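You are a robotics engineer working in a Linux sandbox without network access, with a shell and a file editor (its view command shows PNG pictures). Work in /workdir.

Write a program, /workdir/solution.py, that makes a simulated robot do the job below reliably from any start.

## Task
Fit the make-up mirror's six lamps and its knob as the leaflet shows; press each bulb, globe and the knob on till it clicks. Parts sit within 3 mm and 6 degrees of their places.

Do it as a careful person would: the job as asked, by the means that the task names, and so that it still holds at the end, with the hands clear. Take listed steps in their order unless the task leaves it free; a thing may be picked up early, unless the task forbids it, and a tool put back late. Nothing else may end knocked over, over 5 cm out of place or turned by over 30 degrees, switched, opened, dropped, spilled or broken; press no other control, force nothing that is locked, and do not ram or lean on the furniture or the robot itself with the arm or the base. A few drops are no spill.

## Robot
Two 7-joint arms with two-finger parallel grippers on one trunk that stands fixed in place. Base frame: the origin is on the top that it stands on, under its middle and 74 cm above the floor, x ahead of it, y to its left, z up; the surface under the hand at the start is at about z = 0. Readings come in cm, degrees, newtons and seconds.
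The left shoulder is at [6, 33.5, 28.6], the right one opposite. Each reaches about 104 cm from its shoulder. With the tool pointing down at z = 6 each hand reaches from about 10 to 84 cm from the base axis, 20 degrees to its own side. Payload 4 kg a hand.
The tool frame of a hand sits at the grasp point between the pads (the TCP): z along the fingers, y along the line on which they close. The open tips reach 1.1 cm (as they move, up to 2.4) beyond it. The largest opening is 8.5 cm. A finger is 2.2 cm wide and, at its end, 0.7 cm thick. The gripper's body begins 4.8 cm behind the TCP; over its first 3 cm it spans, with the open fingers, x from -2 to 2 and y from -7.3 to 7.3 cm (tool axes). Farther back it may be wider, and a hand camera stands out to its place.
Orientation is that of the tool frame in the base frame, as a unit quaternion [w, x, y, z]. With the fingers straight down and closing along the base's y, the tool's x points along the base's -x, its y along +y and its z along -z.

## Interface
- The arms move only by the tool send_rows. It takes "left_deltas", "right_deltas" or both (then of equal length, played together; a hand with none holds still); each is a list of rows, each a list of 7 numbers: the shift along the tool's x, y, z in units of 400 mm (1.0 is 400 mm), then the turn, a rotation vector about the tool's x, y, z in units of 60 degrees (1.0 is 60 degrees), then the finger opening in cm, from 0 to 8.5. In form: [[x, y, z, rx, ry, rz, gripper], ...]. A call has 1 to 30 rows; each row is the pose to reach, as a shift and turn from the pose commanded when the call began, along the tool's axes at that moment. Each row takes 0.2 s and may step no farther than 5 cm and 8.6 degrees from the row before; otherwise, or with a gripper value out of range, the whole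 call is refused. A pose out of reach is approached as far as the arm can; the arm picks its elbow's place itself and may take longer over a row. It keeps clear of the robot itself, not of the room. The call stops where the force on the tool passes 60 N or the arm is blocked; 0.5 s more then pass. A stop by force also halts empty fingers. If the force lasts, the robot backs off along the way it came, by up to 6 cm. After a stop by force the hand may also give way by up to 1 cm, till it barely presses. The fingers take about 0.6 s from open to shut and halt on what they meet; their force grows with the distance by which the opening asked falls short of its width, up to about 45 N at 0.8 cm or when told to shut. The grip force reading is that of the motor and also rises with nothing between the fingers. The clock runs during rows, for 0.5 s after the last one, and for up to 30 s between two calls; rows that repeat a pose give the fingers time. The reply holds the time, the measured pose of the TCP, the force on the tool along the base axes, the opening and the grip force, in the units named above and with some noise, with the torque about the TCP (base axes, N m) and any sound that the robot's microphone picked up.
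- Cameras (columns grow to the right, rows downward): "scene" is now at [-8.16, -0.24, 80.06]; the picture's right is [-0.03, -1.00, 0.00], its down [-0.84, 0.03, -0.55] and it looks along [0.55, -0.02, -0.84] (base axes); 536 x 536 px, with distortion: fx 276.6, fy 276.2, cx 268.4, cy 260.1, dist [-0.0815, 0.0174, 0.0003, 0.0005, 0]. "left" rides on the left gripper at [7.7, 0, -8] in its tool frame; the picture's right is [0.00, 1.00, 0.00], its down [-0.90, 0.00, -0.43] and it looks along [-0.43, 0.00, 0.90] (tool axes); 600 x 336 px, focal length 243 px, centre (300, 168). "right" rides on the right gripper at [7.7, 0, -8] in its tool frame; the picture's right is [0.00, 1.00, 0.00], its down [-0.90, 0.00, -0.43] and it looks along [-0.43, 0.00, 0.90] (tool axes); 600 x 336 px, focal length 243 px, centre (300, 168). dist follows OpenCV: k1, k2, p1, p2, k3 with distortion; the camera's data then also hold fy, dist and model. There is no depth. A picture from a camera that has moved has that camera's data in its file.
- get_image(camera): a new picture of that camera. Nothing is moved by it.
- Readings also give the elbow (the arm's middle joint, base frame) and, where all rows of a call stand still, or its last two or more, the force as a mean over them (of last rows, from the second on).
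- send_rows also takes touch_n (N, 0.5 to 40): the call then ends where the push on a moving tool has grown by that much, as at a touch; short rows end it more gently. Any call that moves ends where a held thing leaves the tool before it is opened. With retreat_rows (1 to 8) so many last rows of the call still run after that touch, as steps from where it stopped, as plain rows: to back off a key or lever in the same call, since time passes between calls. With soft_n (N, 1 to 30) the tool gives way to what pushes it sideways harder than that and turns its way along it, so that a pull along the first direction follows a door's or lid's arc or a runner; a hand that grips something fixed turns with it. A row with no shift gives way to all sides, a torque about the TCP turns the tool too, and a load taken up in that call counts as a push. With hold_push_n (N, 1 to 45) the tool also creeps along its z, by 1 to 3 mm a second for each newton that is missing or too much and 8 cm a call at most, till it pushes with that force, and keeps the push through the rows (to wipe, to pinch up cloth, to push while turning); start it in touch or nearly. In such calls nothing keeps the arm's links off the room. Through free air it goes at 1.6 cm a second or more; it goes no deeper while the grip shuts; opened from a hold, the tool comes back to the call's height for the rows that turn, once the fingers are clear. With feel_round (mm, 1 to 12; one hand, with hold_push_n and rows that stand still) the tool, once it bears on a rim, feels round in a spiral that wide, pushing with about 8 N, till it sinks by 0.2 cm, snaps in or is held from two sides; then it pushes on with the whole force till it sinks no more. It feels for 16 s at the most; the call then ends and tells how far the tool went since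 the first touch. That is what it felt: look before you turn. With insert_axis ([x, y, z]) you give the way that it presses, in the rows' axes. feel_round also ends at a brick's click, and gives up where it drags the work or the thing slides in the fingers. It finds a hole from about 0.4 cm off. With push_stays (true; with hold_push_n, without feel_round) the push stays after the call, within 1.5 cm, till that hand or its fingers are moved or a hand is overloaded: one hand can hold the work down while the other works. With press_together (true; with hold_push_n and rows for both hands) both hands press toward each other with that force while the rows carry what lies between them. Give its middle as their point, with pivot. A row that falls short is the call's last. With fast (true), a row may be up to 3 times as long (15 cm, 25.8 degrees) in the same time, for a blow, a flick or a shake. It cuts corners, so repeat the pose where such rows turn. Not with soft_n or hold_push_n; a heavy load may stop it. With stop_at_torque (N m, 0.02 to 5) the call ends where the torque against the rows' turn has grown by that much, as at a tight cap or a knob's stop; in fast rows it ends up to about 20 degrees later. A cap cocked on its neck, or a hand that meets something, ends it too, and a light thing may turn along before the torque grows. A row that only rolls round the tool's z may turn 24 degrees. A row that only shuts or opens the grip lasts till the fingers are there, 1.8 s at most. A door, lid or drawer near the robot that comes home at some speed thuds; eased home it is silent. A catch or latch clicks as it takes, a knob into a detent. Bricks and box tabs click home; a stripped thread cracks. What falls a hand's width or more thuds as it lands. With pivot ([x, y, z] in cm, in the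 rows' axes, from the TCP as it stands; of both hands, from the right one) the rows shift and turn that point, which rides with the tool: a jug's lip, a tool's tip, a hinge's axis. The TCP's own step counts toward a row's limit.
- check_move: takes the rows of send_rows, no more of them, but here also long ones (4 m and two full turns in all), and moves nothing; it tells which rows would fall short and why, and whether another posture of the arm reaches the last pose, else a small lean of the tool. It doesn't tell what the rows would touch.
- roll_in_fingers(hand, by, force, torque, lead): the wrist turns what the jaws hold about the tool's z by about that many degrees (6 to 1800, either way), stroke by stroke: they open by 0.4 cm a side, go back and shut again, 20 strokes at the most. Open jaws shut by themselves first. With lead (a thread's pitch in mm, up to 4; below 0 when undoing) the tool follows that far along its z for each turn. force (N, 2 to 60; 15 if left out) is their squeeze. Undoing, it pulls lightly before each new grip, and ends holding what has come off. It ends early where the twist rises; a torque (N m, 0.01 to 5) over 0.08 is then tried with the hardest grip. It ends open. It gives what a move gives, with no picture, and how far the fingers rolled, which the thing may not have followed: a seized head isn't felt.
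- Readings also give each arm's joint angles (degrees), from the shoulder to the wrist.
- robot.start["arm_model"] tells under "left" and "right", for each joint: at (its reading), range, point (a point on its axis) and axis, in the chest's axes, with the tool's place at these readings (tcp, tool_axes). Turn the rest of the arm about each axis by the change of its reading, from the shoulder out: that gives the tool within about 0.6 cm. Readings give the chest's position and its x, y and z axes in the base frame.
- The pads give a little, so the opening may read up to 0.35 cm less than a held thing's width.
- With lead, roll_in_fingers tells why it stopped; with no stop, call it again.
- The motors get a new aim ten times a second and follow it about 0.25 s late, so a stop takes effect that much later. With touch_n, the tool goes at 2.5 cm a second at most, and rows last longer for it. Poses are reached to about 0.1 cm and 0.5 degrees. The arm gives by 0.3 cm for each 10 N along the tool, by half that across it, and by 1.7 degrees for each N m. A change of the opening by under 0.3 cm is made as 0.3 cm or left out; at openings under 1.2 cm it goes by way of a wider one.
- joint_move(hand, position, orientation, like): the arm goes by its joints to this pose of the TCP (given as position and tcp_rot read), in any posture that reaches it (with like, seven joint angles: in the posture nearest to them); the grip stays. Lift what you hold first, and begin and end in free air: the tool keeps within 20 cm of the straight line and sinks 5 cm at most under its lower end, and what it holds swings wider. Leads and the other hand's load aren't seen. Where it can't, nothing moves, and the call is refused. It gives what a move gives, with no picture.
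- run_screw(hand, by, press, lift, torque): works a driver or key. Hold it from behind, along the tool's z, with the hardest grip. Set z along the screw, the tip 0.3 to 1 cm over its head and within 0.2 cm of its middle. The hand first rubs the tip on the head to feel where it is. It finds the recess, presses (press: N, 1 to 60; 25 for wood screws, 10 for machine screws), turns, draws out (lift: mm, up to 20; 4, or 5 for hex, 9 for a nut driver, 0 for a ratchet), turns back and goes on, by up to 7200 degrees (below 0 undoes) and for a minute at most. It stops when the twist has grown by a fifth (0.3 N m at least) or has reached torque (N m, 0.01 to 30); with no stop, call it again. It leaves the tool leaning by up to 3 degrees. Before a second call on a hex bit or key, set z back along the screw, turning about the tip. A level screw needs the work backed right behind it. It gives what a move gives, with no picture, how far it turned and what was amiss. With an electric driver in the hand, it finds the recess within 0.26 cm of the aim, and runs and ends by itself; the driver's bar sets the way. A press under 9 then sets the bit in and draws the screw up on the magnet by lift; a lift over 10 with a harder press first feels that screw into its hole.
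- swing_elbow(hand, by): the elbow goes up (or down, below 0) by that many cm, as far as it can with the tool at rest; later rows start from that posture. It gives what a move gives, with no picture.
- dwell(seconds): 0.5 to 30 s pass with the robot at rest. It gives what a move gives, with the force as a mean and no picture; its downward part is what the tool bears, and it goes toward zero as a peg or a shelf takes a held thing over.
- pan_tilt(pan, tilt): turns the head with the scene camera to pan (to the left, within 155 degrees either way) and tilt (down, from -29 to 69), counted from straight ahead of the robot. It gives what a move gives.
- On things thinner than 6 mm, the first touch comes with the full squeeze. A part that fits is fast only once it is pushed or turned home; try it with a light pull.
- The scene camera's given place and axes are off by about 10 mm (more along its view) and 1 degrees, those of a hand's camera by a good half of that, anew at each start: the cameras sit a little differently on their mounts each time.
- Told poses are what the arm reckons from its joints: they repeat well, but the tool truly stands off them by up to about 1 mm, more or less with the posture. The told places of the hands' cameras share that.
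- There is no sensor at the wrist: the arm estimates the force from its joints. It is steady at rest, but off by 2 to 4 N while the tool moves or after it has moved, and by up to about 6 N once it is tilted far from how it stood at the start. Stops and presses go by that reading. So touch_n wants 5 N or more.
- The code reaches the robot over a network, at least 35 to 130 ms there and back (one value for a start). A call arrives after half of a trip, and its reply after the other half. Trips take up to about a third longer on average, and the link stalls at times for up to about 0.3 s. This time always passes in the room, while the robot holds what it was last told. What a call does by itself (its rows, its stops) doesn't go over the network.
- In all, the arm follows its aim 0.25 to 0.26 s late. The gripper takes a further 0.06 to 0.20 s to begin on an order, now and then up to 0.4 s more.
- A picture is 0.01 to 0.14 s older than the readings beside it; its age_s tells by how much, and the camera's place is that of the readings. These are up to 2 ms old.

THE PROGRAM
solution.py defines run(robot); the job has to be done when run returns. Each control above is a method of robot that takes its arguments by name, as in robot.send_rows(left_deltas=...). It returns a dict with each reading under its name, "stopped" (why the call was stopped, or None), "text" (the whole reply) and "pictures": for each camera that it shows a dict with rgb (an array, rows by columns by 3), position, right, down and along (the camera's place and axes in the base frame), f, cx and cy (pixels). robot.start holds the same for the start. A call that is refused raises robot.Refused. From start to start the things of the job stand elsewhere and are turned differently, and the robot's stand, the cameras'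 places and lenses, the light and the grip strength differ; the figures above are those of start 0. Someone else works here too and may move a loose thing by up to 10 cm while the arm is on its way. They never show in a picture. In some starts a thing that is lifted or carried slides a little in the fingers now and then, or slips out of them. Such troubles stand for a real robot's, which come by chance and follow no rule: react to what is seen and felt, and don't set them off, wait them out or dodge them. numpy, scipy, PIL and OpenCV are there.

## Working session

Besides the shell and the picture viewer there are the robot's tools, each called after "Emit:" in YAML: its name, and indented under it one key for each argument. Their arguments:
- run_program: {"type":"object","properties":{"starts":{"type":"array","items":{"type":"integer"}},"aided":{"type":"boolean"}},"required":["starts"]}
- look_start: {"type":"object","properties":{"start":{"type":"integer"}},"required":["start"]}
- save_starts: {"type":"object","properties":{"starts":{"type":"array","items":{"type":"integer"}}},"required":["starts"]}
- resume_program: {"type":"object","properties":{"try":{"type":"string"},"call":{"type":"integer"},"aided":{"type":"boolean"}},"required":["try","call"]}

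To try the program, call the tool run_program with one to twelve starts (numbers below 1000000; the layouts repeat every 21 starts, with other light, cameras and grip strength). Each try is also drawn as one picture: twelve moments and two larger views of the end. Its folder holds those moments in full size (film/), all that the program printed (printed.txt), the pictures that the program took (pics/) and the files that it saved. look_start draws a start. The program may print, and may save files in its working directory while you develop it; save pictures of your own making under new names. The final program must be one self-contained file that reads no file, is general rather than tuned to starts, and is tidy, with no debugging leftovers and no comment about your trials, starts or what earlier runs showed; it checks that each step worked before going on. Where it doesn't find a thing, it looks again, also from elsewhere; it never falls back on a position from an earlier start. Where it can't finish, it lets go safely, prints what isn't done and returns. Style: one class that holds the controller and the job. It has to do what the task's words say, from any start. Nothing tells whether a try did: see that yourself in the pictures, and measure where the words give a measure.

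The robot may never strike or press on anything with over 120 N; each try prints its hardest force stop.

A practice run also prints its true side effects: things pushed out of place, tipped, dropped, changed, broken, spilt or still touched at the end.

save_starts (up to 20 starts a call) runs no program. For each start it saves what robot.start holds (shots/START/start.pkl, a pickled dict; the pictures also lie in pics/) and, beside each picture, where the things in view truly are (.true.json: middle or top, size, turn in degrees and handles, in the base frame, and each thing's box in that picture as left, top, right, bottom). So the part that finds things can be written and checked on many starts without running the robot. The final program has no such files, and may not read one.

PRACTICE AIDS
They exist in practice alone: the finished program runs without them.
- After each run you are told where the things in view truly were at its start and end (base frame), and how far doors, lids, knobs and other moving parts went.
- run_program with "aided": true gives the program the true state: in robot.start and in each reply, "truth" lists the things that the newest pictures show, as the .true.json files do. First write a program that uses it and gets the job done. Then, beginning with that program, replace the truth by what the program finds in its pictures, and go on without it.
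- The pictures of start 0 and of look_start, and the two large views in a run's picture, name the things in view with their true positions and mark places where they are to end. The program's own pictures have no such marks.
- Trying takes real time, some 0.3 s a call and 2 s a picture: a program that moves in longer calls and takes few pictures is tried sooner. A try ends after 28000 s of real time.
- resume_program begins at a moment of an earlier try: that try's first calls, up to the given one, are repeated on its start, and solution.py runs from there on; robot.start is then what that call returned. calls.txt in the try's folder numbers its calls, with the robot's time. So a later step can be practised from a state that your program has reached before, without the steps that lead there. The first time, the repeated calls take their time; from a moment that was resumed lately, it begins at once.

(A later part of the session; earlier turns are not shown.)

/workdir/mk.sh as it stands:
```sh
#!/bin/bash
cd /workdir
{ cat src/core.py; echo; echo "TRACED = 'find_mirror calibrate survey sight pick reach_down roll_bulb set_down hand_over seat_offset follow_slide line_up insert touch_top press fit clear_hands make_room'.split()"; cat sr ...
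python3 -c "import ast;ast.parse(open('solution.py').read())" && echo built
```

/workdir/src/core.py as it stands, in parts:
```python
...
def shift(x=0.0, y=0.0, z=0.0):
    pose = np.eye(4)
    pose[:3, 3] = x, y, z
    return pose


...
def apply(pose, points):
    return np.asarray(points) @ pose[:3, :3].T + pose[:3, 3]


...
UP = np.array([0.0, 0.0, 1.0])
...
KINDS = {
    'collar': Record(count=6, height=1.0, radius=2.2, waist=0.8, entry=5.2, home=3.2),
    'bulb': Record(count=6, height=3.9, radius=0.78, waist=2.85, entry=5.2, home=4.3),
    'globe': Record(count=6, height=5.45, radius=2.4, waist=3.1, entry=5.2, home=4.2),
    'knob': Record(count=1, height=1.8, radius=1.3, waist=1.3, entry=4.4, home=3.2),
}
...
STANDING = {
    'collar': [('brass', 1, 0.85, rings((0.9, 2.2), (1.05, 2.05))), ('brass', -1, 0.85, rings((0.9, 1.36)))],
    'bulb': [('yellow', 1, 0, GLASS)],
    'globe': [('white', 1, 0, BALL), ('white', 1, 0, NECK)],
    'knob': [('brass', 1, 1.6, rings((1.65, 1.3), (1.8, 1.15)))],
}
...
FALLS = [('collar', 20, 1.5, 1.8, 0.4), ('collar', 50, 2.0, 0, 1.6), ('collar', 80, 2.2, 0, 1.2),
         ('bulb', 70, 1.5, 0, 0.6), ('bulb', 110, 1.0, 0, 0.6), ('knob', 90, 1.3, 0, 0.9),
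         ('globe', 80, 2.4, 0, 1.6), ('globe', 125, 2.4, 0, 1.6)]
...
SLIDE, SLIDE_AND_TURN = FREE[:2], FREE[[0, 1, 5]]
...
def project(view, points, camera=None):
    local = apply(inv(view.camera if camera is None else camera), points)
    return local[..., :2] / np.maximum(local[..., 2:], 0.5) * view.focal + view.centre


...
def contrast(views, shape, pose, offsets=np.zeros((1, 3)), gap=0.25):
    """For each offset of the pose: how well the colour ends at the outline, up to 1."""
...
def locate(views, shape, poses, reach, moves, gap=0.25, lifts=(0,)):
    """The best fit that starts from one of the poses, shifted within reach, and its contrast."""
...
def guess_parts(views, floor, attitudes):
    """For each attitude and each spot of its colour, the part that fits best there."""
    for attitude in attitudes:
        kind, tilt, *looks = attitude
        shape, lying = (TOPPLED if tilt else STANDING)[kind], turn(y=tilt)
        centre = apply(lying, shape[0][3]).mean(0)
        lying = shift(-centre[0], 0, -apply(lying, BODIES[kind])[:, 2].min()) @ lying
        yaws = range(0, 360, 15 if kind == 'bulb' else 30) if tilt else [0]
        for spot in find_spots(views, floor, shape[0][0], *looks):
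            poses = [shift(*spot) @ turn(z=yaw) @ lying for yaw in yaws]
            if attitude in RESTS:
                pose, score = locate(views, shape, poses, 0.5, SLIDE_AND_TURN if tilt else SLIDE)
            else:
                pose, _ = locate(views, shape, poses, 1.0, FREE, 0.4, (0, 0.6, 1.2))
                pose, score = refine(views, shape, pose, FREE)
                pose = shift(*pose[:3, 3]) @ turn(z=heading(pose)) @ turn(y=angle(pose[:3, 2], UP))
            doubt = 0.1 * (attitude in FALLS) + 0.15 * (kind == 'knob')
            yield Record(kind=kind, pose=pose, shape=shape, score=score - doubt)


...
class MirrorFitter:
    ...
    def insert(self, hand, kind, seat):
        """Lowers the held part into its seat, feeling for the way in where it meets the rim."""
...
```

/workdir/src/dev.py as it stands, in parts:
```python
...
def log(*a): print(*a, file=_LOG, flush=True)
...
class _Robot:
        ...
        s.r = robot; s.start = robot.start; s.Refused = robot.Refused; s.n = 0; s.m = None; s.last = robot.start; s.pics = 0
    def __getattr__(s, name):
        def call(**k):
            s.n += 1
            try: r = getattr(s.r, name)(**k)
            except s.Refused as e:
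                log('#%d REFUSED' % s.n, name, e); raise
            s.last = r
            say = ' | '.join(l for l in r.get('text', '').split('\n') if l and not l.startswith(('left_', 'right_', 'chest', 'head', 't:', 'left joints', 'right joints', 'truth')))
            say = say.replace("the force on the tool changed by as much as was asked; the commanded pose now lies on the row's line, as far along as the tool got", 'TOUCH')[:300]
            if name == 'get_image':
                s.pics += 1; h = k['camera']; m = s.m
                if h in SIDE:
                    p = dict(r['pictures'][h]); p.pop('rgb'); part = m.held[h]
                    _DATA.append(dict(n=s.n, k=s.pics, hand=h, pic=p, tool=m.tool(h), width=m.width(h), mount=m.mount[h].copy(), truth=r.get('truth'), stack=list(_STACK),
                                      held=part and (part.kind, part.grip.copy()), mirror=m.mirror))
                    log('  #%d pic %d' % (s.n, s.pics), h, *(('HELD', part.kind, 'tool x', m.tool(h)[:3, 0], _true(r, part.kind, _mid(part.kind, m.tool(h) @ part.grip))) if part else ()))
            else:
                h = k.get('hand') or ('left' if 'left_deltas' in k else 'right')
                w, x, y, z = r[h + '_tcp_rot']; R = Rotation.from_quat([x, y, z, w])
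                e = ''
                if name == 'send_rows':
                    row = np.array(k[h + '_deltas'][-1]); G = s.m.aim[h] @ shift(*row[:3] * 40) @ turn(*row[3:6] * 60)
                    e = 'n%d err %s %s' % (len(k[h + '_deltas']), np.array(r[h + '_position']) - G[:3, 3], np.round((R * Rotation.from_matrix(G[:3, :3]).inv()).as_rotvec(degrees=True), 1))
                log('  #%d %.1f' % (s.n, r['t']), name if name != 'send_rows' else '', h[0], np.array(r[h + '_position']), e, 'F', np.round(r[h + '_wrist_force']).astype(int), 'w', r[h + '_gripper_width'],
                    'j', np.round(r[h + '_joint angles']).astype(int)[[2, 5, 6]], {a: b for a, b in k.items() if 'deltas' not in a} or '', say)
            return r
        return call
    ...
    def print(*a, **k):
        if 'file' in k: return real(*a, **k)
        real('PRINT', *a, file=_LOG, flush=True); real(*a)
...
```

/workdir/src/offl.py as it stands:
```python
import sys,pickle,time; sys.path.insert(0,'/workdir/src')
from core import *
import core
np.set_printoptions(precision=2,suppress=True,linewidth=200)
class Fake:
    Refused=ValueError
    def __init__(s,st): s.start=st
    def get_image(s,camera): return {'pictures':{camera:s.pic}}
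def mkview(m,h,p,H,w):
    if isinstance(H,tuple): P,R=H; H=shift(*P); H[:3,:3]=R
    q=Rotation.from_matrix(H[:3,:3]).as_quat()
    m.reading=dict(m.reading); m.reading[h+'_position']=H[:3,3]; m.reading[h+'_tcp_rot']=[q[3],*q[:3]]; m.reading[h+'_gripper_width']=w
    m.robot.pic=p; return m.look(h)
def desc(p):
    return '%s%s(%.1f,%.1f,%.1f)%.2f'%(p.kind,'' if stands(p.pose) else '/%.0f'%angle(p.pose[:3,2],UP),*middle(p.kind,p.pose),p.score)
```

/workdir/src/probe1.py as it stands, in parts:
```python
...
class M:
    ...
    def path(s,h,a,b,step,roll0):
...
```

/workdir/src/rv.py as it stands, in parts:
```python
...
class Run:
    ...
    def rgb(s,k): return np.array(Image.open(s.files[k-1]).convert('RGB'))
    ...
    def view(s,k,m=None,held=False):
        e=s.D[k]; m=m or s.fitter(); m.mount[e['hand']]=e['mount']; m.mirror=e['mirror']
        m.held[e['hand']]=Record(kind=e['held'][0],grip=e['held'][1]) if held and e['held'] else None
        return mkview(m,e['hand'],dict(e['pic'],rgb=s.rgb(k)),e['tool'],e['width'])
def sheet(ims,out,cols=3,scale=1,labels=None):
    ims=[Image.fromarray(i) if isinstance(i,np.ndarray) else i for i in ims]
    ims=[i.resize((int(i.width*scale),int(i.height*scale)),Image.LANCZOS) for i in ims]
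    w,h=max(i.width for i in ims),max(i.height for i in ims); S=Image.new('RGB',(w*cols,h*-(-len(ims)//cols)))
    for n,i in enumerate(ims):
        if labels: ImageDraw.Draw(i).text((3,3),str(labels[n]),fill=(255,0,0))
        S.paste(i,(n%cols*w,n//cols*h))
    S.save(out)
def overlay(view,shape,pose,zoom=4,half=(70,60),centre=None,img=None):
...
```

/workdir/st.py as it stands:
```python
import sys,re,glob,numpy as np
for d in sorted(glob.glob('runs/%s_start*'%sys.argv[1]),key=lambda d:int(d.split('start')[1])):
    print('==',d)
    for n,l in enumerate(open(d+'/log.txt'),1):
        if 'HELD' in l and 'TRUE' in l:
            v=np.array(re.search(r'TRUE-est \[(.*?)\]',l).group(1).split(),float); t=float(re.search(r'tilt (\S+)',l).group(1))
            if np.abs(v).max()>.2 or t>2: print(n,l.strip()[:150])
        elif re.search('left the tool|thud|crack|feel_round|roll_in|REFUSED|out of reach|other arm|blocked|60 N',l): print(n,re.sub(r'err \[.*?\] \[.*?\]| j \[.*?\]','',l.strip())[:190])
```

View /workdir/v/s.png

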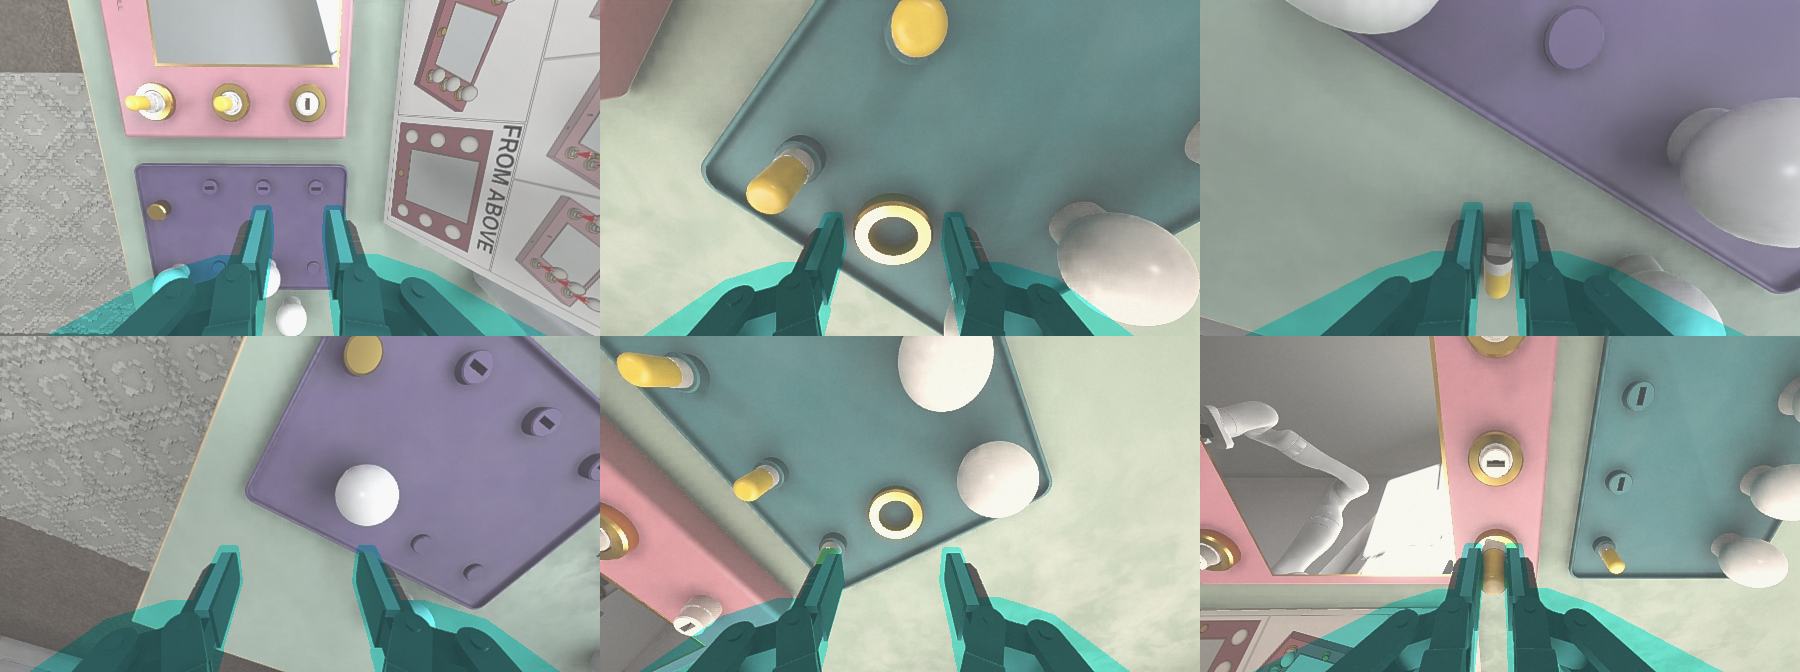

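```bash
cd /workdir && cat > /tmp/u6.py <<'E'
import sys,re; sys.path.insert(0,'/workdir/src')
from rv import *
ims=[];lab=[]
for run,kind,c in (('018_start22','knob',(36.0,26.9,.5)),('018_start18','knob',(59.2,21.8,.5))):
    r=Run(run); ks=[k for k,e in r.D.items() if e['hand']=='left' and e['stack']==['survey']][:4]; vs=[r.view(k) for k in ks]
    q,s=locate(vs,STANDING[kind],[shift(*c)],.75,SLIDE); print(s)
    for v in vs:
        ims.append(overlay(v,STANDING[kind],q,6,(22,22))); lab.append('%.2f'%contrast([v],STANDING[kind],q)[0])
        p=project(v,apply(q,UP*1.8)).round().astype(int); print(v.rgb[min(p[1],335),p[0]])
    for v in vs:
        ims.append(overlay(v,STANDING[kind],q,6,(22,22),img=np.dstack([v.maps['brass']*255]*3))); lab.append('')
sheet(ims,'/workdir/v/s.png',4,1,lab)
E
python3 /tmp/u6.py
```

```text
0.6981349576177664
[255 255 188]
[227 187  84]
[100  77  27]
[80 62 21]
0.7486519813537598
[69 70 69]
[232 227 132]
[156 125  49]
[108  84  30]
```

View /workdir/v/s.png

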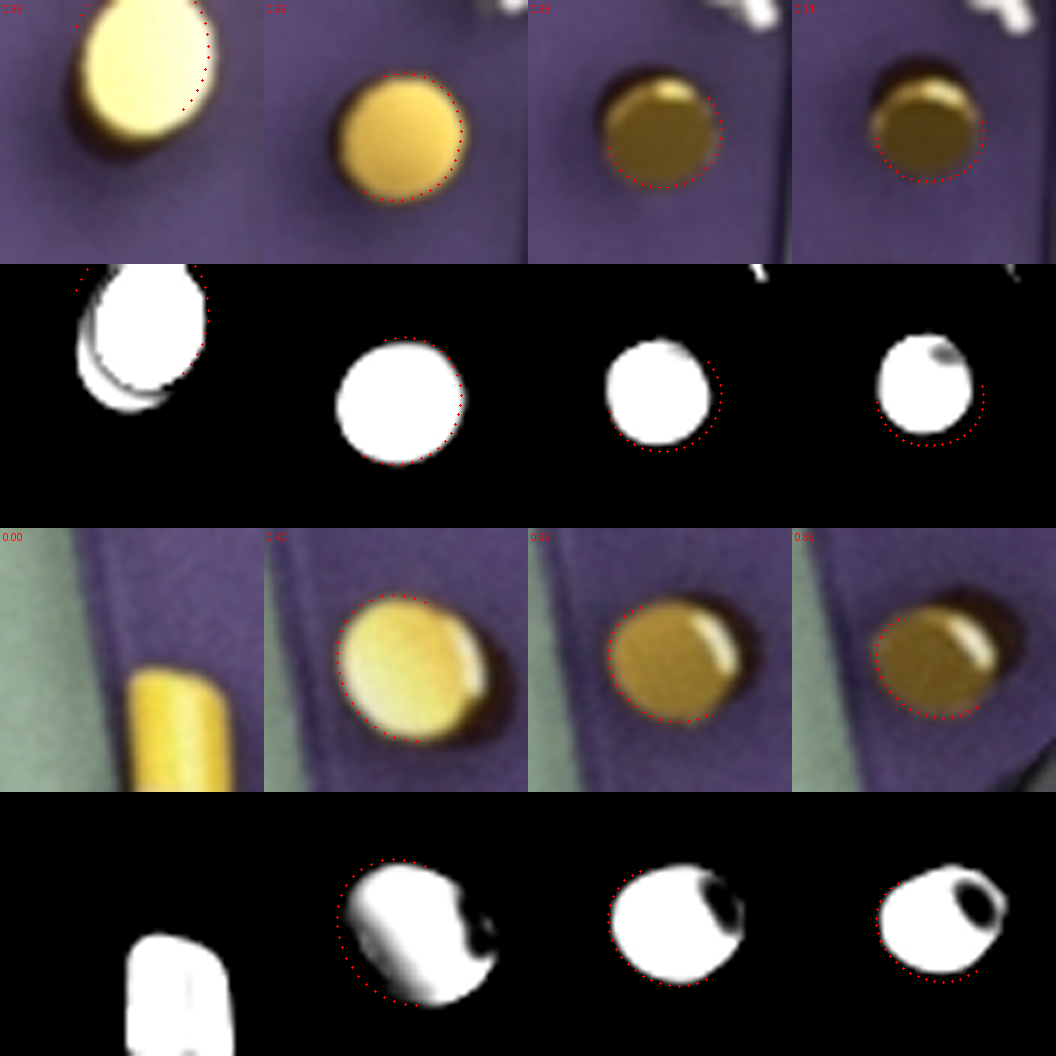

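```bash
cd /workdir && python3 - <<'E'
s=open('src/core.py').read()
def rep(a,b):
    global s
    assert s.count(a)==1,(s.count(a),a)
    s=s.replace(a,b)
rep("""            doubt = 0.1 * (attitude in FALLS) + 0.15 * (kind == 'knob')
            yield Record(kind=kind, pose=pose, shape=shape, score=score - doubt)
""","""            doubt = 0.12 * (attitude in FALLS) + 0.16 * (kind == 'knob')
            yield Record(kind=kind, pose=pose, shape=shape, score=score * (1 - doubt))
""")
open('src/core.py','w').write(s)
E
ls runs | sed 's/_start.*//' | uniq -c | tail -8; grep -n -i "left the tool\|slipped\|thud\|SLID " runs/01[2-8]_start*/log.txt runs/01[2-8]_start*/printed.txt 2>/dev/null | sed 's/err \[[^]]*\] \[[^]]*\]//; s/ j \[[^]]*\]//' | cut -c1-260 | head -40
```

```text
      6 011
      3 012
      1 013
      1 014
     12 015
      1 016
      4 017
     12 018
runs/014_start2/log.txt:183:  #117 171.0  l [57.75 10.73  9.71] n7  F [ 0 -1  1] w 3.37  stopped in row 7 (left hand): the held thing left the tool; the commanded pose is now the measured one
runs/014_start2/log.txt:184:!! line_up RuntimeError('the collar slipped out of the left hand')
runs/014_start2/log.txt:185:!! insert RuntimeError('the collar slipped out of the left hand')
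runs/014_start2/log.txt:186:!! fit RuntimeError('the collar slipped out of the left hand')
runs/014_start2/log.txt:187:PRINT trying again: the collar slipped out of the left hand
runs/015_start1/log.txt:705:  #443 679.4  l [23.62 32.31  3.58] n2  F [0 1 1] w 0.61  stops so far: 1, the hardest at 60 N | stopped in row 2 (left hand): the held thing left the tool; the commanded pose is now the measured one
runs/015_start1/log.txt:745:  #467 714.0  l [23.89 32.07  3.63] n2  F [-2  1  0] w 0.63  stops so far: 1, the hardest at 60 N | stopped in row 2 (left hand): the held thing left the tool; the commanded pose is now the measured one
runs/015_start1/log.txt:785:  #491 748.6  l [23.63 32.05  3.59] n2  F [-1  2  2] w 0.61  stops so far: 1, the hardest at 60 N | stopped in row 1 (left hand): the held thing left the tool; the commanded pose is now the measured one
runs/015_start1/log.txt:825:  #515 782.7  l [23.22 32.71  3.77] n2  F [-1  1  0] w 0.63  stops so far: 1, the hardest at 60 N | stopped in row 2 (left hand): the held thing left the tool; the commanded pose is now the measured one
runs/015_start10/log.txt:413:  #257 361.6  l [48.96 18.27  4.14] n2  F [-1  0 -1] w 1.08  stopped in row 1 (left hand): the held thing left the tool; the commanded pose is now the measured one
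runs/015_start10/log.txt:493:  #305 429.9  l [49.1  18.07  4.16] n2  F [-2  0  2] w 0.6  stopped in row 2 (left hand): the held thing left the tool; the commanded pose is now the measured one
runs/015_start10/log.txt:534:  #330 464.4  l [48.28 18.46 12.67] n3  F [-1 -2  2] w 0.6  stopped in row 3 (left hand): the held thing left the tool; the commanded pose is now the measured one
runs/015_start10/log.txt:535:!! pick RuntimeError('the bulb slipped out of the left hand')
runs/015_start10/log.txt:536:PRINT trying again: the bulb slipped out of the left hand
runs/015_start3/log.txt:557:  #353 557.6  l [21.72 22.48  3.56] n2  F [0 2 5] w 0.6  stopped in row 2 (left hand): the held thing left the tool; the commanded pose is now the measured one
runs/015_start3/log.txt:637:  #401 629.5  l [21.27 22.4   3.62] n2  F [0 0 4] w 0.24  stopped in row 2 (left hand): the held thing left the tool; the commanded pose is now the measured one
runs/015_start3/log.txt:677:  #425 666.4  l [20.21 22.04  3.55] n2  F [0 0 2] w 0.68  stopped in row 2 (left hand): the held thing left the tool; the commanded pose is now the measured one
runs/015_start5/log.txt:578:  #362 551.4  l [47.81 22.89  4.05] n2  F [ 1 -1  3] w 0.68  stopped in row 2 (left hand): the held thing left the tool; the commanded pose is now the measured one
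runs/015_start5/log.txt:710:  #448 689.1  l [35.71 48.23 12.86] n10  F [ 0  0 -1] w 0.48  stopped in row 10 (left hand): the held thing left the tool; the commanded pose is now the measured one
runs/015_start5/log.txt:711:!! set_down RuntimeError('the bulb slipped out of the left hand')
runs/015_start5/log.txt:712:PRINT trying again: the bulb slipped out of the left hand
runs/015_start6/log.txt:765:  #497 730.4  l [63.83 20.99  3.78] n2  F [ 1  2 -1] w 0.6  stopped in row 2 (left hand): the held thing left the tool; the commanded pose is now the measured one
runs/017_start11/log.txt:71:  #53 86.0  l [58.54  3.97 13.28] n15  F [0 0 0] w 3.57  heard: thud
runs/017_start2/log.txt:71:  #53 85.6  l [58.51 -6.06 13.57] n11  F [-1 -1 -1] w 3.6  heard: thud
runs/018_start17/log.txt:282:   = SLID [ 0.    0.   -0.93]
runs/018_start19/log.txt:123:   = SLID [0.32 0.   0.  ]
runs/018_start22/log.txt:87:   = SLID [0.23 0.   0.  ]
runs/014_start2/printed.txt:1:trying again: the collar slipped out of the left hand
runs/015_start10/printed.txt:4:trying again: the bulb slipped out of the left hand
runs/015_start5/printed.txt:4:trying again: the bulb slipped out of the left hand
```

```bash
cd /workdir && python3 - <<'E'
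s=open('src/dev.py').read()
s=s.replace("""            s.n += 1
            try: r = getattr(s.r, name)(**k)
""","""            s.n += 1
            drop = INJECT and name == 'send_rows' and s.inject(k)
            try:
                r = getattr(s.r, name)(**k)
                if drop:
                    s.n += 1; h = drop; w = s.m.opening[h]
                    r = dict(s.r.send_rows(**{h + '_deltas': [[0, 0, 0, 0, 0, 0, w]] * 5})); r['stopped'] = 'INJECTED DROP'; log('INJECTED DROP', h)
""")
s=s.replace("""    def __getattr__(s, name):
""","""        s.rng = np.random.default_rng(int(abs(sum(robot.start['left_position']) * 1e4 + sum(robot.start['right_position']) * 100)) + SEED)
        s.plan = {k: (s.rng.integers(1, KINDS[k].count + 1), s.rng.choice([1, 2, 2, 2, 2, 3])) for k in s.rng.choice(list(KINDS), INJECT, replace=False)}
        s.picks = {k: 0 for k in KINDS}; s.cur = None; s.moves = 0; log('PLAN', s.plan)
    def inject(s, k):
        h = 'left' if 'left_deltas' in k else 'right'; part = s.m.held[h]; rows = k[h + '_deltas']
        if not part or len(k) > 1: return
        if part is not s.cur: s.cur = part; s.picks[part.kind] += 1; s.moves = 0
        if norm(rows[-1][:6]) < 1e-6: return
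        s.moves += 1
        if s.plan.get(part.kind) != (s.picks[part.kind], s.moves): return
        i = s.rng.integers(0, len(rows)); rows = (rows + rows[-1:] * 4)[:i + 4]
        k[h + '_deltas'] = rows[:i] + [r[:6] + [part.width + 1.2] for r in rows[i:]]
        return h
    def __getattr__(s, name):
""")
open('src/dev.py','w').write(s)
m=open('mk.sh').read().replace('echo; echo "TRACED','echo; echo "INJECT = ${1:-0}; SEED = ${2:-0}"; echo "TRACED')
open('mk.sh','w').write(m)
s=open('st.py').read()
s=s.replace("if np.abs(v).max()>.2 or t>2:","if (np.abs(v).max()>.2 or t>2) and np.abs(v).max()<3:").replace("|out of reach|","|INJECTED|")
open('st.py','w').write(s)
E
./mk.sh 2 0
```

```text
built
```

Emit:
run_program:
  starts: [14,0,1,3,4,5,6,7]
  aided: true

```text
start 14: the program ran to its end; ended at 1142 s after 731 calls; force stops 0; side effects: none; picture: runs/019_start14/film.png
truly, at the start (base frame, cm): lamp collar middle [36.5, -37.5, 1.0], turned 90.0 degrees; lamp collar middle [44.0, -37.5, 1.0], turned 90.0 degrees; lamp collar middle [51.5, -37.5, 1.0], turned 90.0 degrees; lamp collar middle [36.5, 25.5, 1.0], turned 90.0 degrees; lamp collar middle [49.4, 40.9, 0.5], turned 100.0 degrees; lamp collar middle [46.5, 23.0, 1.0], turned -165.0 degrees; plug-in bulb middle [36.5, -31.3, 2.6], turned -180.0 degrees; opal globe middle [36.5, -44.9, 3.2], turned 90.0 degrees; plug-in bulb middle [44.0, -31.3, 2.6], turned 180.0 degrees; opal globe middle [44.0, -44.9, 3.2], turned 90.0 degrees; plug-in bulb middle [51.5, -31.3, 2.6], turned -180.0 degrees; opal globe middle [51.5, -44.9, 3.2], turned 90.0 degrees; plug-in bulb middle [26.7, 26.9, 0.8], turned -30.0 degrees; opal globe middle [40.0, 40.7, 2.7], turned 16.0 degrees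; plug-in bulb middle [34.3, 34.7, 1.3], turned 3.0 degrees; opal globe middle [44.0, 32.9, 3.2], turned 90.0 degrees
truly, at the end (base frame, cm): lamp collar middle [38.0, -19.7, 3.7], turned 135.0 degrees; lamp collar middle [47.0, -19.6, 3.7], turned 120.0 degrees; lamp collar middle [56.0, -19.7, 3.7], turned 120.0 degrees; lamp collar middle [37.9, 7.6, 3.7], turned 75.0 degrees; lamp collar middle [56.0, 7.7, 3.7], turned 48.0 degrees; lamp collar middle [47.0, 7.7, 3.7], turned 165.0 degrees; opal globe middle [38.0, -19.7, 6.9], turned 140.0 degrees; opal globe middle [47.0, -19.7, 6.9], turned 154.0 degrees; opal globe middle [56.0, -19.7, 6.9], turned 135.0 degrees; opal globe middle [38.0, 7.7, 6.9], turned -30.0 degrees; opal globe middle [47.0, 7.7, 6.9], turned 60.0 degrees; opal globe middle [56.0, 7.7, 6.9], turned 121.0 degrees; dimmer knob middle [58.6, -6.0, 4.1], turned -29.0 degrees; teal tray middle [46.9, -38.5, 0.8], turned 90.0 degrees; purple tray middle [47.0, 26.5, 0.8], turned 90.0 degrees
trying again: the bulb slipped out of the right hand
trying again: the bulb is no longer under the hand
trying again: the knob slipped out of the left hand
all six lamps and the knob are fitted
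t 1141.7 calls 731 clicks 13

start 0: the program ran to its end; ended at 3376 s after 1944 calls; force stops 0; side effects: lm bulb4 on the floor; picture: runs/019_start0/film.png
truly, at the start (base frame, cm): lamp collar middle [36.4, -37.9, 1.0], turned 93.0 degrees; lamp collar middle [43.9, -37.5, 1.0], turned 93.0 degrees; lamp collar middle [51.4, -37.1, 1.0], turned 93.0 degrees; lamp collar middle [36.5, 25.5, 1.0], turned 90.0 degrees; lamp collar middle [45.4, 41.3, 0.5], turned -136.0 degrees; lamp collar middle [51.5, 25.5, 1.0], turned 90.0 degrees; plug-in bulb middle [36.1, -31.7, 2.6], turned -177.0 degrees; opal globe middle [36.8, -45.3, 3.2], turned 93.0 degrees; plug-in bulb middle [43.6, -31.3, 2.6], turned -177.0 degrees; opal globe middle [44.3, -44.9, 3.2], turned 93.0 degrees; plug-in bulb middle [51.1, -30.9, 2.6], turned -177.0 degrees; opal globe middle [51.8, -44.5, 3.2], turned 93.0 degrees; plug-in bulb middle [29.1, 27.0, 0.8], turned 75.0 degrees; opal globe middle [37.2, 42.5, 2.7], turned -60.0 degrees; plug-in bulb middle [56.7, 18.5, 1.3], turned -172.0 degrees; opal globe middle [44.6, 26.5, 3.2], turned -81.0 degrees
truly, at the end (base frame, cm): lamp collar middle [38.0, -19.7, 3.7], turned 152.0 degrees; lamp collar middle [47.0, -19.6, 3.7], turned 122.0 degrees; lamp collar middle [56.0, -19.6, 3.7], turned 122.0 degrees; lamp collar middle [38.0, 7.6, 3.7], turned 74.0 degrees; lamp collar middle [47.0, 7.7, 3.7], turned 164.0 degrees; lamp collar middle [56.0, 7.6, 3.7], turned 60.0 degrees; opal globe middle [36.7, -45.3, 3.2], turned 93.0 degrees; opal globe middle [47.0, -19.7, 6.9], turned 137.0 degrees; opal globe middle [56.0, -19.7, 6.9], turned 122.0 degrees; opal globe middle [38.0, 7.7, 6.9], turned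 -120.0 degrees; opal globe middle [38.0, -19.7, 6.9], turned -119.0 degrees; opal globe middle [47.0, 7.7, 6.9], turned 180.0 degrees; dimmer knob middle [58.6, -6.0, 4.1], turned -36.0 degrees; teal tray middle [46.9, -38.4, 0.8], turned 93.0 degrees; purple tray middle [47.0, 26.5, 0.8], turned 90.0 degrees
trying again: the bulb slipped out of the left hand
trying again: the left arm was stopped: stopped in row 1 (left hand): the held thing left the tool; the commanded pose is now the measured one
trying again: the bulb slipped out of the left hand
trying again: the knob is not in its seat
trying again: the knob is not where it was
trying again: the knob would not go in
trying again: the knob would not go in
trying again: the right hand has no room at the seat of the knob
trying again: the knob would not go in
trying again: the right hand has no room at the seat of the knob
trying again: the right hand has no room at the seat of the knob
trying again: the knob would not go in
trying again: the right hand has no room at the seat of the knob
trying again: the knob would not go in
trying again: the right hand has no room at the seat of the knob
trying again: the knob is not in its seat
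not fitted: 1 x bulb, 1 x globe
t 3376.3 calls 1944 clicks 11

start 1: the program ran to its end; ended at 1026 s after 656 calls; force stops 0; side effects: none; picture: runs/019_start1/film.png
truly, at the start (base frame, cm): lamp collar middle [36.5, -37.5, 1.0], turned 90.0 degrees; lamp collar middle [44.0, -37.5, 1.0], turned 90.0 degrees; lamp collar middle [51.5, -37.5, 1.0], turned 90.0 degrees; lamp collar middle [50.9, 25.2, 1.0], turned -34.0 degrees; lamp collar middle [42.5, 24.6, 1.0], turned 118.0 degrees; lamp collar middle [44.0, 33.1, 1.0], turned -59.0 degrees; plug-in bulb middle [36.5, -31.3, 2.6], turned 180.0 degrees; opal globe middle [36.5, -44.9, 3.2], turned 90.0 degrees; plug-in bulb middle [44.0, -31.3, 2.6], turned 180.0 degrees; opal globe middle [44.0, -44.9, 3.2], turned 90.0 degrees; plug-in bulb middle [51.5, -31.3, 2.6], turned 180.0 degrees; opal globe middle [51.5, -44.9, 3.2], turned 90.0 degrees; plug-in bulb middle [34.3, 22.5, 1.3], turned -149.0 degrees; opal globe middle [58.8, 23.1, 3.2], turned 2.0 degrees; plug-in bulb middle [53.0, 17.1, 1.3], turned -107.0 degrees; opal globe middle [36.2, 41.3, 2.7], turned -74.0 degrees
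truly, at the end (base frame, cm): lamp collar middle [38.0, -19.7, 3.7], turned 135.0 degrees; lamp collar middle [47.1, -19.7, 3.7], turned 120.0 degrees; lamp collar middle [56.0, -19.6, 3.7], turned 120.0 degrees; lamp collar middle [56.1, 7.7, 3.7], turned -42.0 degrees; lamp collar middle [38.0, 7.7, 3.7], turned 87.0 degrees; lamp collar middle [47.0, 7.6, 3.7], turned -89.0 degrees; opal globe middle [38.0, -19.7, 6.9], turned 135.0 degrees; opal globe middle [47.0, -19.7, 6.9], turned 151.0 degrees; opal globe middle [56.0, -19.7, 6.9], turned 135.0 degrees; opal globe middle [56.0, 7.7, 6.9], turned -13.0 degrees; opal globe middle [38.0, 7.7, 6.9], turned -120.0 degrees; plug-in bulb middle [38.0, 7.7, 6.3], turned 91.0 degrees; opal globe middle [47.0, 7.7, 6.9], turned 119.0 degrees; dimmer knob middle [58.6, -6.0, 4.1], turned 79.0 degrees; teal tray middle [46.9, -38.5, 0.8], turned 90.0 degrees; purple tray middle [47.0, 26.5, 0.8], turned 90.0 degrees
trying again: the collar slipped out of the left hand
trying again: the fingers did not get down beside the bulb
trying again: the bulb slipped out of the left hand
all six lamps and the knob are fitted
t 1025.6 calls 656 clicks 13

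start 3: the program ran to its end; ended at 1090 s after 663 calls; force stops 0; side effects: none; picture: runs/019_start3/film.png
truly, at the start (base frame, cm): lamp collar middle [36.5, -37.5, 1.0], turned 90.0 degrees; lamp collar middle [44.0, -37.5, 1.0], turned 90.0 degrees; lamp collar middle [51.5, -37.5, 1.0], turned 90.0 degrees; lamp collar middle [46.1, 23.3, 1.0], turned -67.0 degrees; lamp collar middle [39.5, 41.3, 0.5], turned -126.0 degrees; lamp collar middle [57.6, 25.7, 1.0], turned 20.0 degrees; plug-in bulb middle [36.5, -31.3, 2.6], turned -180.0 degrees; opal globe middle [36.5, -44.9, 3.2], turned 90.0 degrees; plug-in bulb middle [44.0, -31.3, 2.6], turned 180.0 degrees; opal globe middle [44.0, -44.9, 3.2], turned 90.0 degrees; plug-in bulb middle [51.5, -31.3, 2.6], turned -180.0 degrees; opal globe middle [51.5, -44.9, 3.2], turned 90.0 degrees; plug-in bulb middle [20.8, 21.7, 0.8], turned 11.0 degrees; opal globe middle [36.5, 32.9, 3.2], turned 90.0 degrees; plug-in bulb middle [59.1, 19.1, 1.3], turned 109.0 degrees; opal globe middle [44.0, 32.9, 3.2], turned 90.0 degrees
truly, at the end (base frame, cm): lamp collar middle [38.1, -19.7, 3.7], turned 135.0 degrees; lamp collar middle [47.0, -19.6, 3.7], turned 105.0 degrees; lamp collar middle [56.0, -19.7, 3.7], turned 121.0 degrees; lamp collar middle [47.1, 7.6, 3.7], turned -97.0 degrees; lamp collar middle [38.0, 7.7, 3.7], turned 174.0 degrees; lamp collar middle [56.0, 7.6, 3.7], turned 5.0 degrees; opal globe middle [38.0, -19.7, 6.9], turned 136.0 degrees; opal globe middle [47.0, -19.7, 6.9], turned 135.0 degrees; opal globe middle [56.0, -19.7, 6.9], turned 136.0 degrees; opal globe middle [38.0, 7.7, 6.9], turned 60.0 degrees; opal globe middle [47.0, 7.7, 6.9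], turned 75.0 degrees; opal globe middle [56.0, 7.7, 6.9], turned -98.0 degrees; dimmer knob middle [58.6, -6.0, 4.1], turned 81.0 degrees; teal tray middle [46.9, -38.5, 0.8], turned 90.0 degrees; purple tray middle [47.0, 26.5, 0.8], turned 90.0 degrees
trying again: the collar slipped out of the right hand
trying again: the collar is no longer under the hand
trying again: the knob slipped out of the left hand
all six lamps and the knob are fitted
t 1089.9 calls 663 clicks 13

start 4: the program ran to its end; ended at 1206 s after 743 calls; force stops 0; side effects: none; picture: runs/019_start4/film.png
truly, at the start (base frame, cm): lamp collar middle [36.5, -27.5, 1.0], turned 90.0 degrees; lamp collar middle [44.0, -27.5, 1.0], turned 90.0 degrees; lamp collar middle [51.5, -27.5, 1.0], turned 90.0 degrees; lamp collar middle [44.2, 42.8, 1.0], turned -4.0 degrees; lamp collar middle [44.0, 35.5, 1.0], turned 90.0 degrees; lamp collar middle [51.5, 35.5, 1.0], turned 90.0 degrees; plug-in bulb middle [36.5, -21.3, 2.6], turned -180.0 degrees; opal globe middle [36.5, -34.9, 3.2], turned 90.0 degrees; plug-in bulb middle [44.0, -21.3, 2.6], turned 180.0 degrees; opal globe middle [44.0, -34.9, 3.2], turned 90.0 degrees; plug-in bulb middle [51.5, -21.3, 2.6], turned -180.0 degrees; opal globe middle [51.5, -34.9, 3.2], turned 90.0 degrees; plug-in bulb middle [26.8, 34.1, 0.8], turned 117.0 degrees; opal globe middle [36.5, 42.9, 3.2], turned 90.0 degrees; plug-in bulb middle [40.9, 27.9, 1.3], turned -134.0 degrees; opal globe middle [41.3, 51.0, 2.7], turned -43.0 degrees
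truly, at the end (base frame, cm): lamp collar middle [38.0, -9.6, 3.7], turned 105.0 degrees; lamp collar middle [47.0, -9.7, 3.7], turned 105.0 degrees; lamp collar middle [56.0, -9.6, 3.7], turned 105.0 degrees; lamp collar middle [47.0, 17.7, 3.7], turned -91.0 degrees; lamp collar middle [38.0, 17.7, 3.7], turned 60.0 degrees; lamp collar middle [56.0, 17.7, 3.7], turned 60.0 degrees; opal globe middle [38.0, -9.7, 6.9], turned 135.0 degrees; opal globe middle [47.0, -9.7, 6.9], turned 135.0 degrees; opal globe middle [56.0, -9.7, 6.9], turned 135.0 degrees; opal globe middle [38.0, 17.7, 6.9], turned 45.0 degrees; opal globe middle [47.0, 17.7, 6.9], turned -89.0 degrees; opal globe middle [56.0, 17.7, 6.9], turned 70.0 degrees; dimmer knob middle [58.6, 4.0, 4.1], turned -43.0 degrees; purple tray middle [47.0, 36.5, 0.8], turned 90.0 degrees; teal tray middle [46.9, -28.5, 0.8], turned 90.0 degrees
trying again: the collar slipped out of the left hand
trying again: the bulb slipped out of the left hand
trying again: the bulb has moved
trying again: the bulb has moved
all six lamps and the knob are fitted
t 1206.2 calls 743 clicks 13

start 5: the program ran to its end; ended at 1274 s after 793 calls; force stops 0; side effects: none; picture: runs/019_start5/film.png
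truly, at the start (base frame, cm): lamp collar middle [36.4, -32.5, 1.0], turned 89.0 degrees; lamp collar middle [43.9, -32.6, 1.0], turned 89.0 degrees; lamp collar middle [51.4, -32.7, 1.0], turned 89.0 degrees; lamp collar middle [39.2, 45.6, 0.5], turned -115.0 degrees; lamp collar middle [44.0, 30.5, 1.0], turned 90.0 degrees; lamp collar middle [57.5, 29.0, 1.0], turned 66.0 degrees; plug-in bulb middle [36.5, -26.3, 2.6], turned 179.0 degrees; opal globe middle [36.3, -39.9, 3.2], turned 89.0 degrees; plug-in bulb middle [44.0, -26.4, 2.6], turned 179.0 degrees; opal globe middle [43.8, -40.0, 3.2], turned 89.0 degrees; plug-in bulb middle [51.5, -26.5, 2.6], turned 179.0 degrees; opal globe middle [51.3, -40.1, 3.2], turned 89.0 degrees; plug-in bulb middle [22.3, 32.6, 0.8], turned 155.0 degrees; opal globe middle [36.5, 37.9, 3.2], turned 90.0 degrees; plug-in bulb middle [48.3, 24.3, 1.3], turned 114.0 degrees; opal globe middle [36.9, 28.8, 3.2], turned -95.0 degrees
truly, at the end (base frame, cm): lamp collar middle [38.1, -14.7, 3.7], turned 145.0 degrees; lamp collar middle [47.0, -14.6, 3.7], turned 120.0 degrees; lamp collar middle [56.1, -14.7, 3.7], turned 104.0 degrees; lamp collar middle [38.0, 12.6, 3.7], turned -175.0 degrees; lamp collar middle [47.0, 12.6, 3.7], turned 66.0 degrees; lamp collar middle [56.0, 12.6, 3.7], turned 51.0 degrees; opal globe middle [38.0, -14.7, 6.9], turned 134.0 degrees; opal globe middle [47.0, -14.7, 6.9], turned 134.0 degrees; opal globe middle [56.0, -14.7, 6.9], turned 134.0 degrees; opal globe middle [38.0, 12.7, 6.9], turned 44.0 degrees; opal globe middle [47.0, 12.7, 6.9], turned -109.0 degrees; opal globe middle [56.0, 12.7, 6.9], turned 177.0 degrees; dimmer knob middle [58.6, -1.0, 4.1], turned -178.0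 degrees; teal tray middle [46.8, -33.6, 0.8], turned 89.0 degrees; purple tray middle [47.0, 31.5, 0.8], turned 90.0 degrees
trying again: the collar slipped out of the right hand
trying again: the bulb is no longer under the hand
trying again: the knob is not in its seat
trying again: the knob is no longer under the hand
all six lamps and the knob are fitted
t 1274.3 calls 793 clicks 13

start 6: the program ran to its end; ended at 1104 s after 700 calls; force stops 0; side effects: none; picture: runs/019_start6/film.png
truly, at the start (base frame, cm): lamp collar middle [36.5, -37.5, 1.0], turned 90.0 degrees; lamp collar middle [44.0, -37.5, 1.0], turned 90.0 degrees; lamp collar middle [51.5, -37.5, 1.0], turned 90.0 degrees; lamp collar middle [36.5, 25.5, 1.0], turned 90.0 degrees; lamp collar middle [44.0, 25.5, 1.0], turned 90.0 degrees; lamp collar middle [54.5, 34.4, 1.0], turned 56.0 degrees; plug-in bulb middle [36.5, -31.3, 2.6], turned 180.0 degrees; opal globe middle [36.5, -44.9, 3.2], turned 90.0 degrees; plug-in bulb middle [44.0, -31.3, 2.6], turned 180.0 degrees; opal globe middle [44.0, -44.9, 3.2], turned 90.0 degrees; plug-in bulb middle [51.5, -31.3, 2.6], turned 180.0 degrees; opal globe middle [51.5, -44.9, 3.2], turned 90.0 degrees; plug-in bulb middle [36.5, 19.3, 2.6], turned 180.0 degrees; opal globe middle [36.5, 32.9, 3.2], turned 90.0 degrees; plug-in bulb middle [63.7, 20.0, 0.8], turned 12.0 degrees; opal globe middle [44.0, 32.9, 3.2], turned 90.0 degrees
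truly, at the end (base frame, cm): lamp collar middle [38.1, -19.7, 3.7], turned 135.0 degrees; lamp collar middle [47.0, -19.7, 3.7], turned 125.0 degrees; lamp collar middle [56.0, -19.6, 3.7], turned 105.0 degrees; lamp collar middle [38.0, 7.6, 3.7], turned 75.0 degrees; lamp collar middle [47.0, 7.6, 3.7], turned 60.0 degrees; lamp collar middle [56.1, 7.7, 3.7], turned 12.0 degrees; opal globe middle [38.0, -19.7, 6.9], turned 139.0 degrees; opal globe middle [47.0, -19.7, 6.9], turned 151.0 degrees; opal globe middle [56.0, -19.7, 6.9], turned 151.0 degrees; opal globe middle [38.0, 7.7, 6.9], turned 60.0 degrees; opal globe middle [56.0, 7.7, 6.9], turned 75.0 degrees; opal globe middle [47.0, 7.7, 6.9], turned -128.0 degrees; dimmer knob middle [58.6, -6.0, 4.1], turned 86.0 degrees; teal tray middle [46.9, -38.5, 0.8], turned 90.0 degrees; purple tray middle [47.0, 26.5, 0.8], turned 90.0 degrees
trying again: the collar slipped out of the right hand
trying again: the bulb slipped out of the left hand
trying again: the bulb slipped out of the left hand
trying again: the globe slipped out of the right hand
all six lamps and the knob are fitted
t 1103.9 calls 700 clicks 13

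start 7: the program ran to its end; ended at 3000 s after 1534 calls; force stops 0; side effects: none; picture: runs/019_start7/film.png
truly, at the start (base frame, cm): lamp collar middle [37.2, -38.1, 1.0], turned 90.0 degrees; lamp collar middle [44.7, -38.1, 1.0], turned 90.0 degrees; lamp collar middle [52.2, -38.0, 1.0], turned 90.0 degrees; lamp collar middle [44.1, 32.9, 1.0], turned 115.0 degrees; lamp collar middle [38.6, 40.6, 0.5], turned -149.0 degrees; lamp collar middle [46.0, 41.3, 0.5], turned -20.0 degrees; plug-in bulb middle [29.2, -45.2, 0.8], turned -69.0 degrees; opal globe middle [37.2, -45.5, 3.2], turned 90.0 degrees; plug-in bulb middle [44.7, -31.9, 2.6], turned -180.0 degrees; opal globe middle [44.7, -45.5, 3.2], turned 90.0 degrees; plug-in bulb middle [52.2, -31.8, 2.6], turned -180.0 degrees; opal globe middle [52.2, -45.4, 3.2], turned 90.0 degrees; plug-in bulb middle [36.5, 19.3, 2.6], turned 180.0 degrees; opal globe middle [36.5, 32.9, 3.2], turned 90.0 degrees; plug-in bulb middle [60.3, 30.7, 1.3], turned -29.0 degrees; opal globe middle [56.7, 41.1, 2.7], turned -77.0 degrees
truly, at the end (base frame, cm): lamp collar middle [38.1, -19.7, 3.7], turned 135.0 degrees; lamp collar middle [47.0, -19.6, 3.7], turned 120.0 degrees; lamp collar middle [56.1, -19.7, 3.7], turned 105.0 degrees; lamp collar middle [47.0, 7.7, 3.7], turned 84.0 degrees; lamp collar middle [38.1, 7.7, 3.7], turned 150.0 degrees; lamp collar middle [56.1, 7.7, 3.7], turned -65.0 degrees; opal globe middle [38.0, -19.7, 6.9], turned 135.0 degrees; opal globe middle [47.0, -19.7, 6.9], turned 135.0 degrees; opal globe middle [56.0, -19.7, 6.9], turned 135.0 degrees; opal globe middle [38.0, 7.7, 6.9], turned 60.0 degrees; opal globe middle [56.0, 7.7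, 6.9], turned -110.0 degrees; opal globe middle [47.0, 7.7, 6.9], turned 60.0 degrees; dimmer knob middle [55.9, -38.1, 1.4], turned 39.0 degrees; teal tray middle [47.7, -39.0, 0.8], turned 90.0 degrees; purple tray middle [47.0, 26.5, 0.8], turned 90.0 degrees
trying again: the bulb slipped out of the left hand
trying again: the knob slipped out of the left hand
trying again: the knob would not go in
trying again: the knob would not go in
trying again: the knob would not go in
trying again: the knob would not go in
trying again: the knob would not go in
trying again: the knob would not go in
trying again: the knob would not go in
trying again: the knob would not go in
trying again: the knob would not go in
trying again: the knob would not go in
trying again: the knob would not go in
trying again: the knob would not go in
trying again: the knob would not go in
trying again: the knob would not go in
trying again: the knob would not go in
trying again: the knob would not go in
trying again: the knob would not go in
trying again: the knob would not go in
not fitted: 1 x knob
t 3000.2 calls 1534 clicks 12
```

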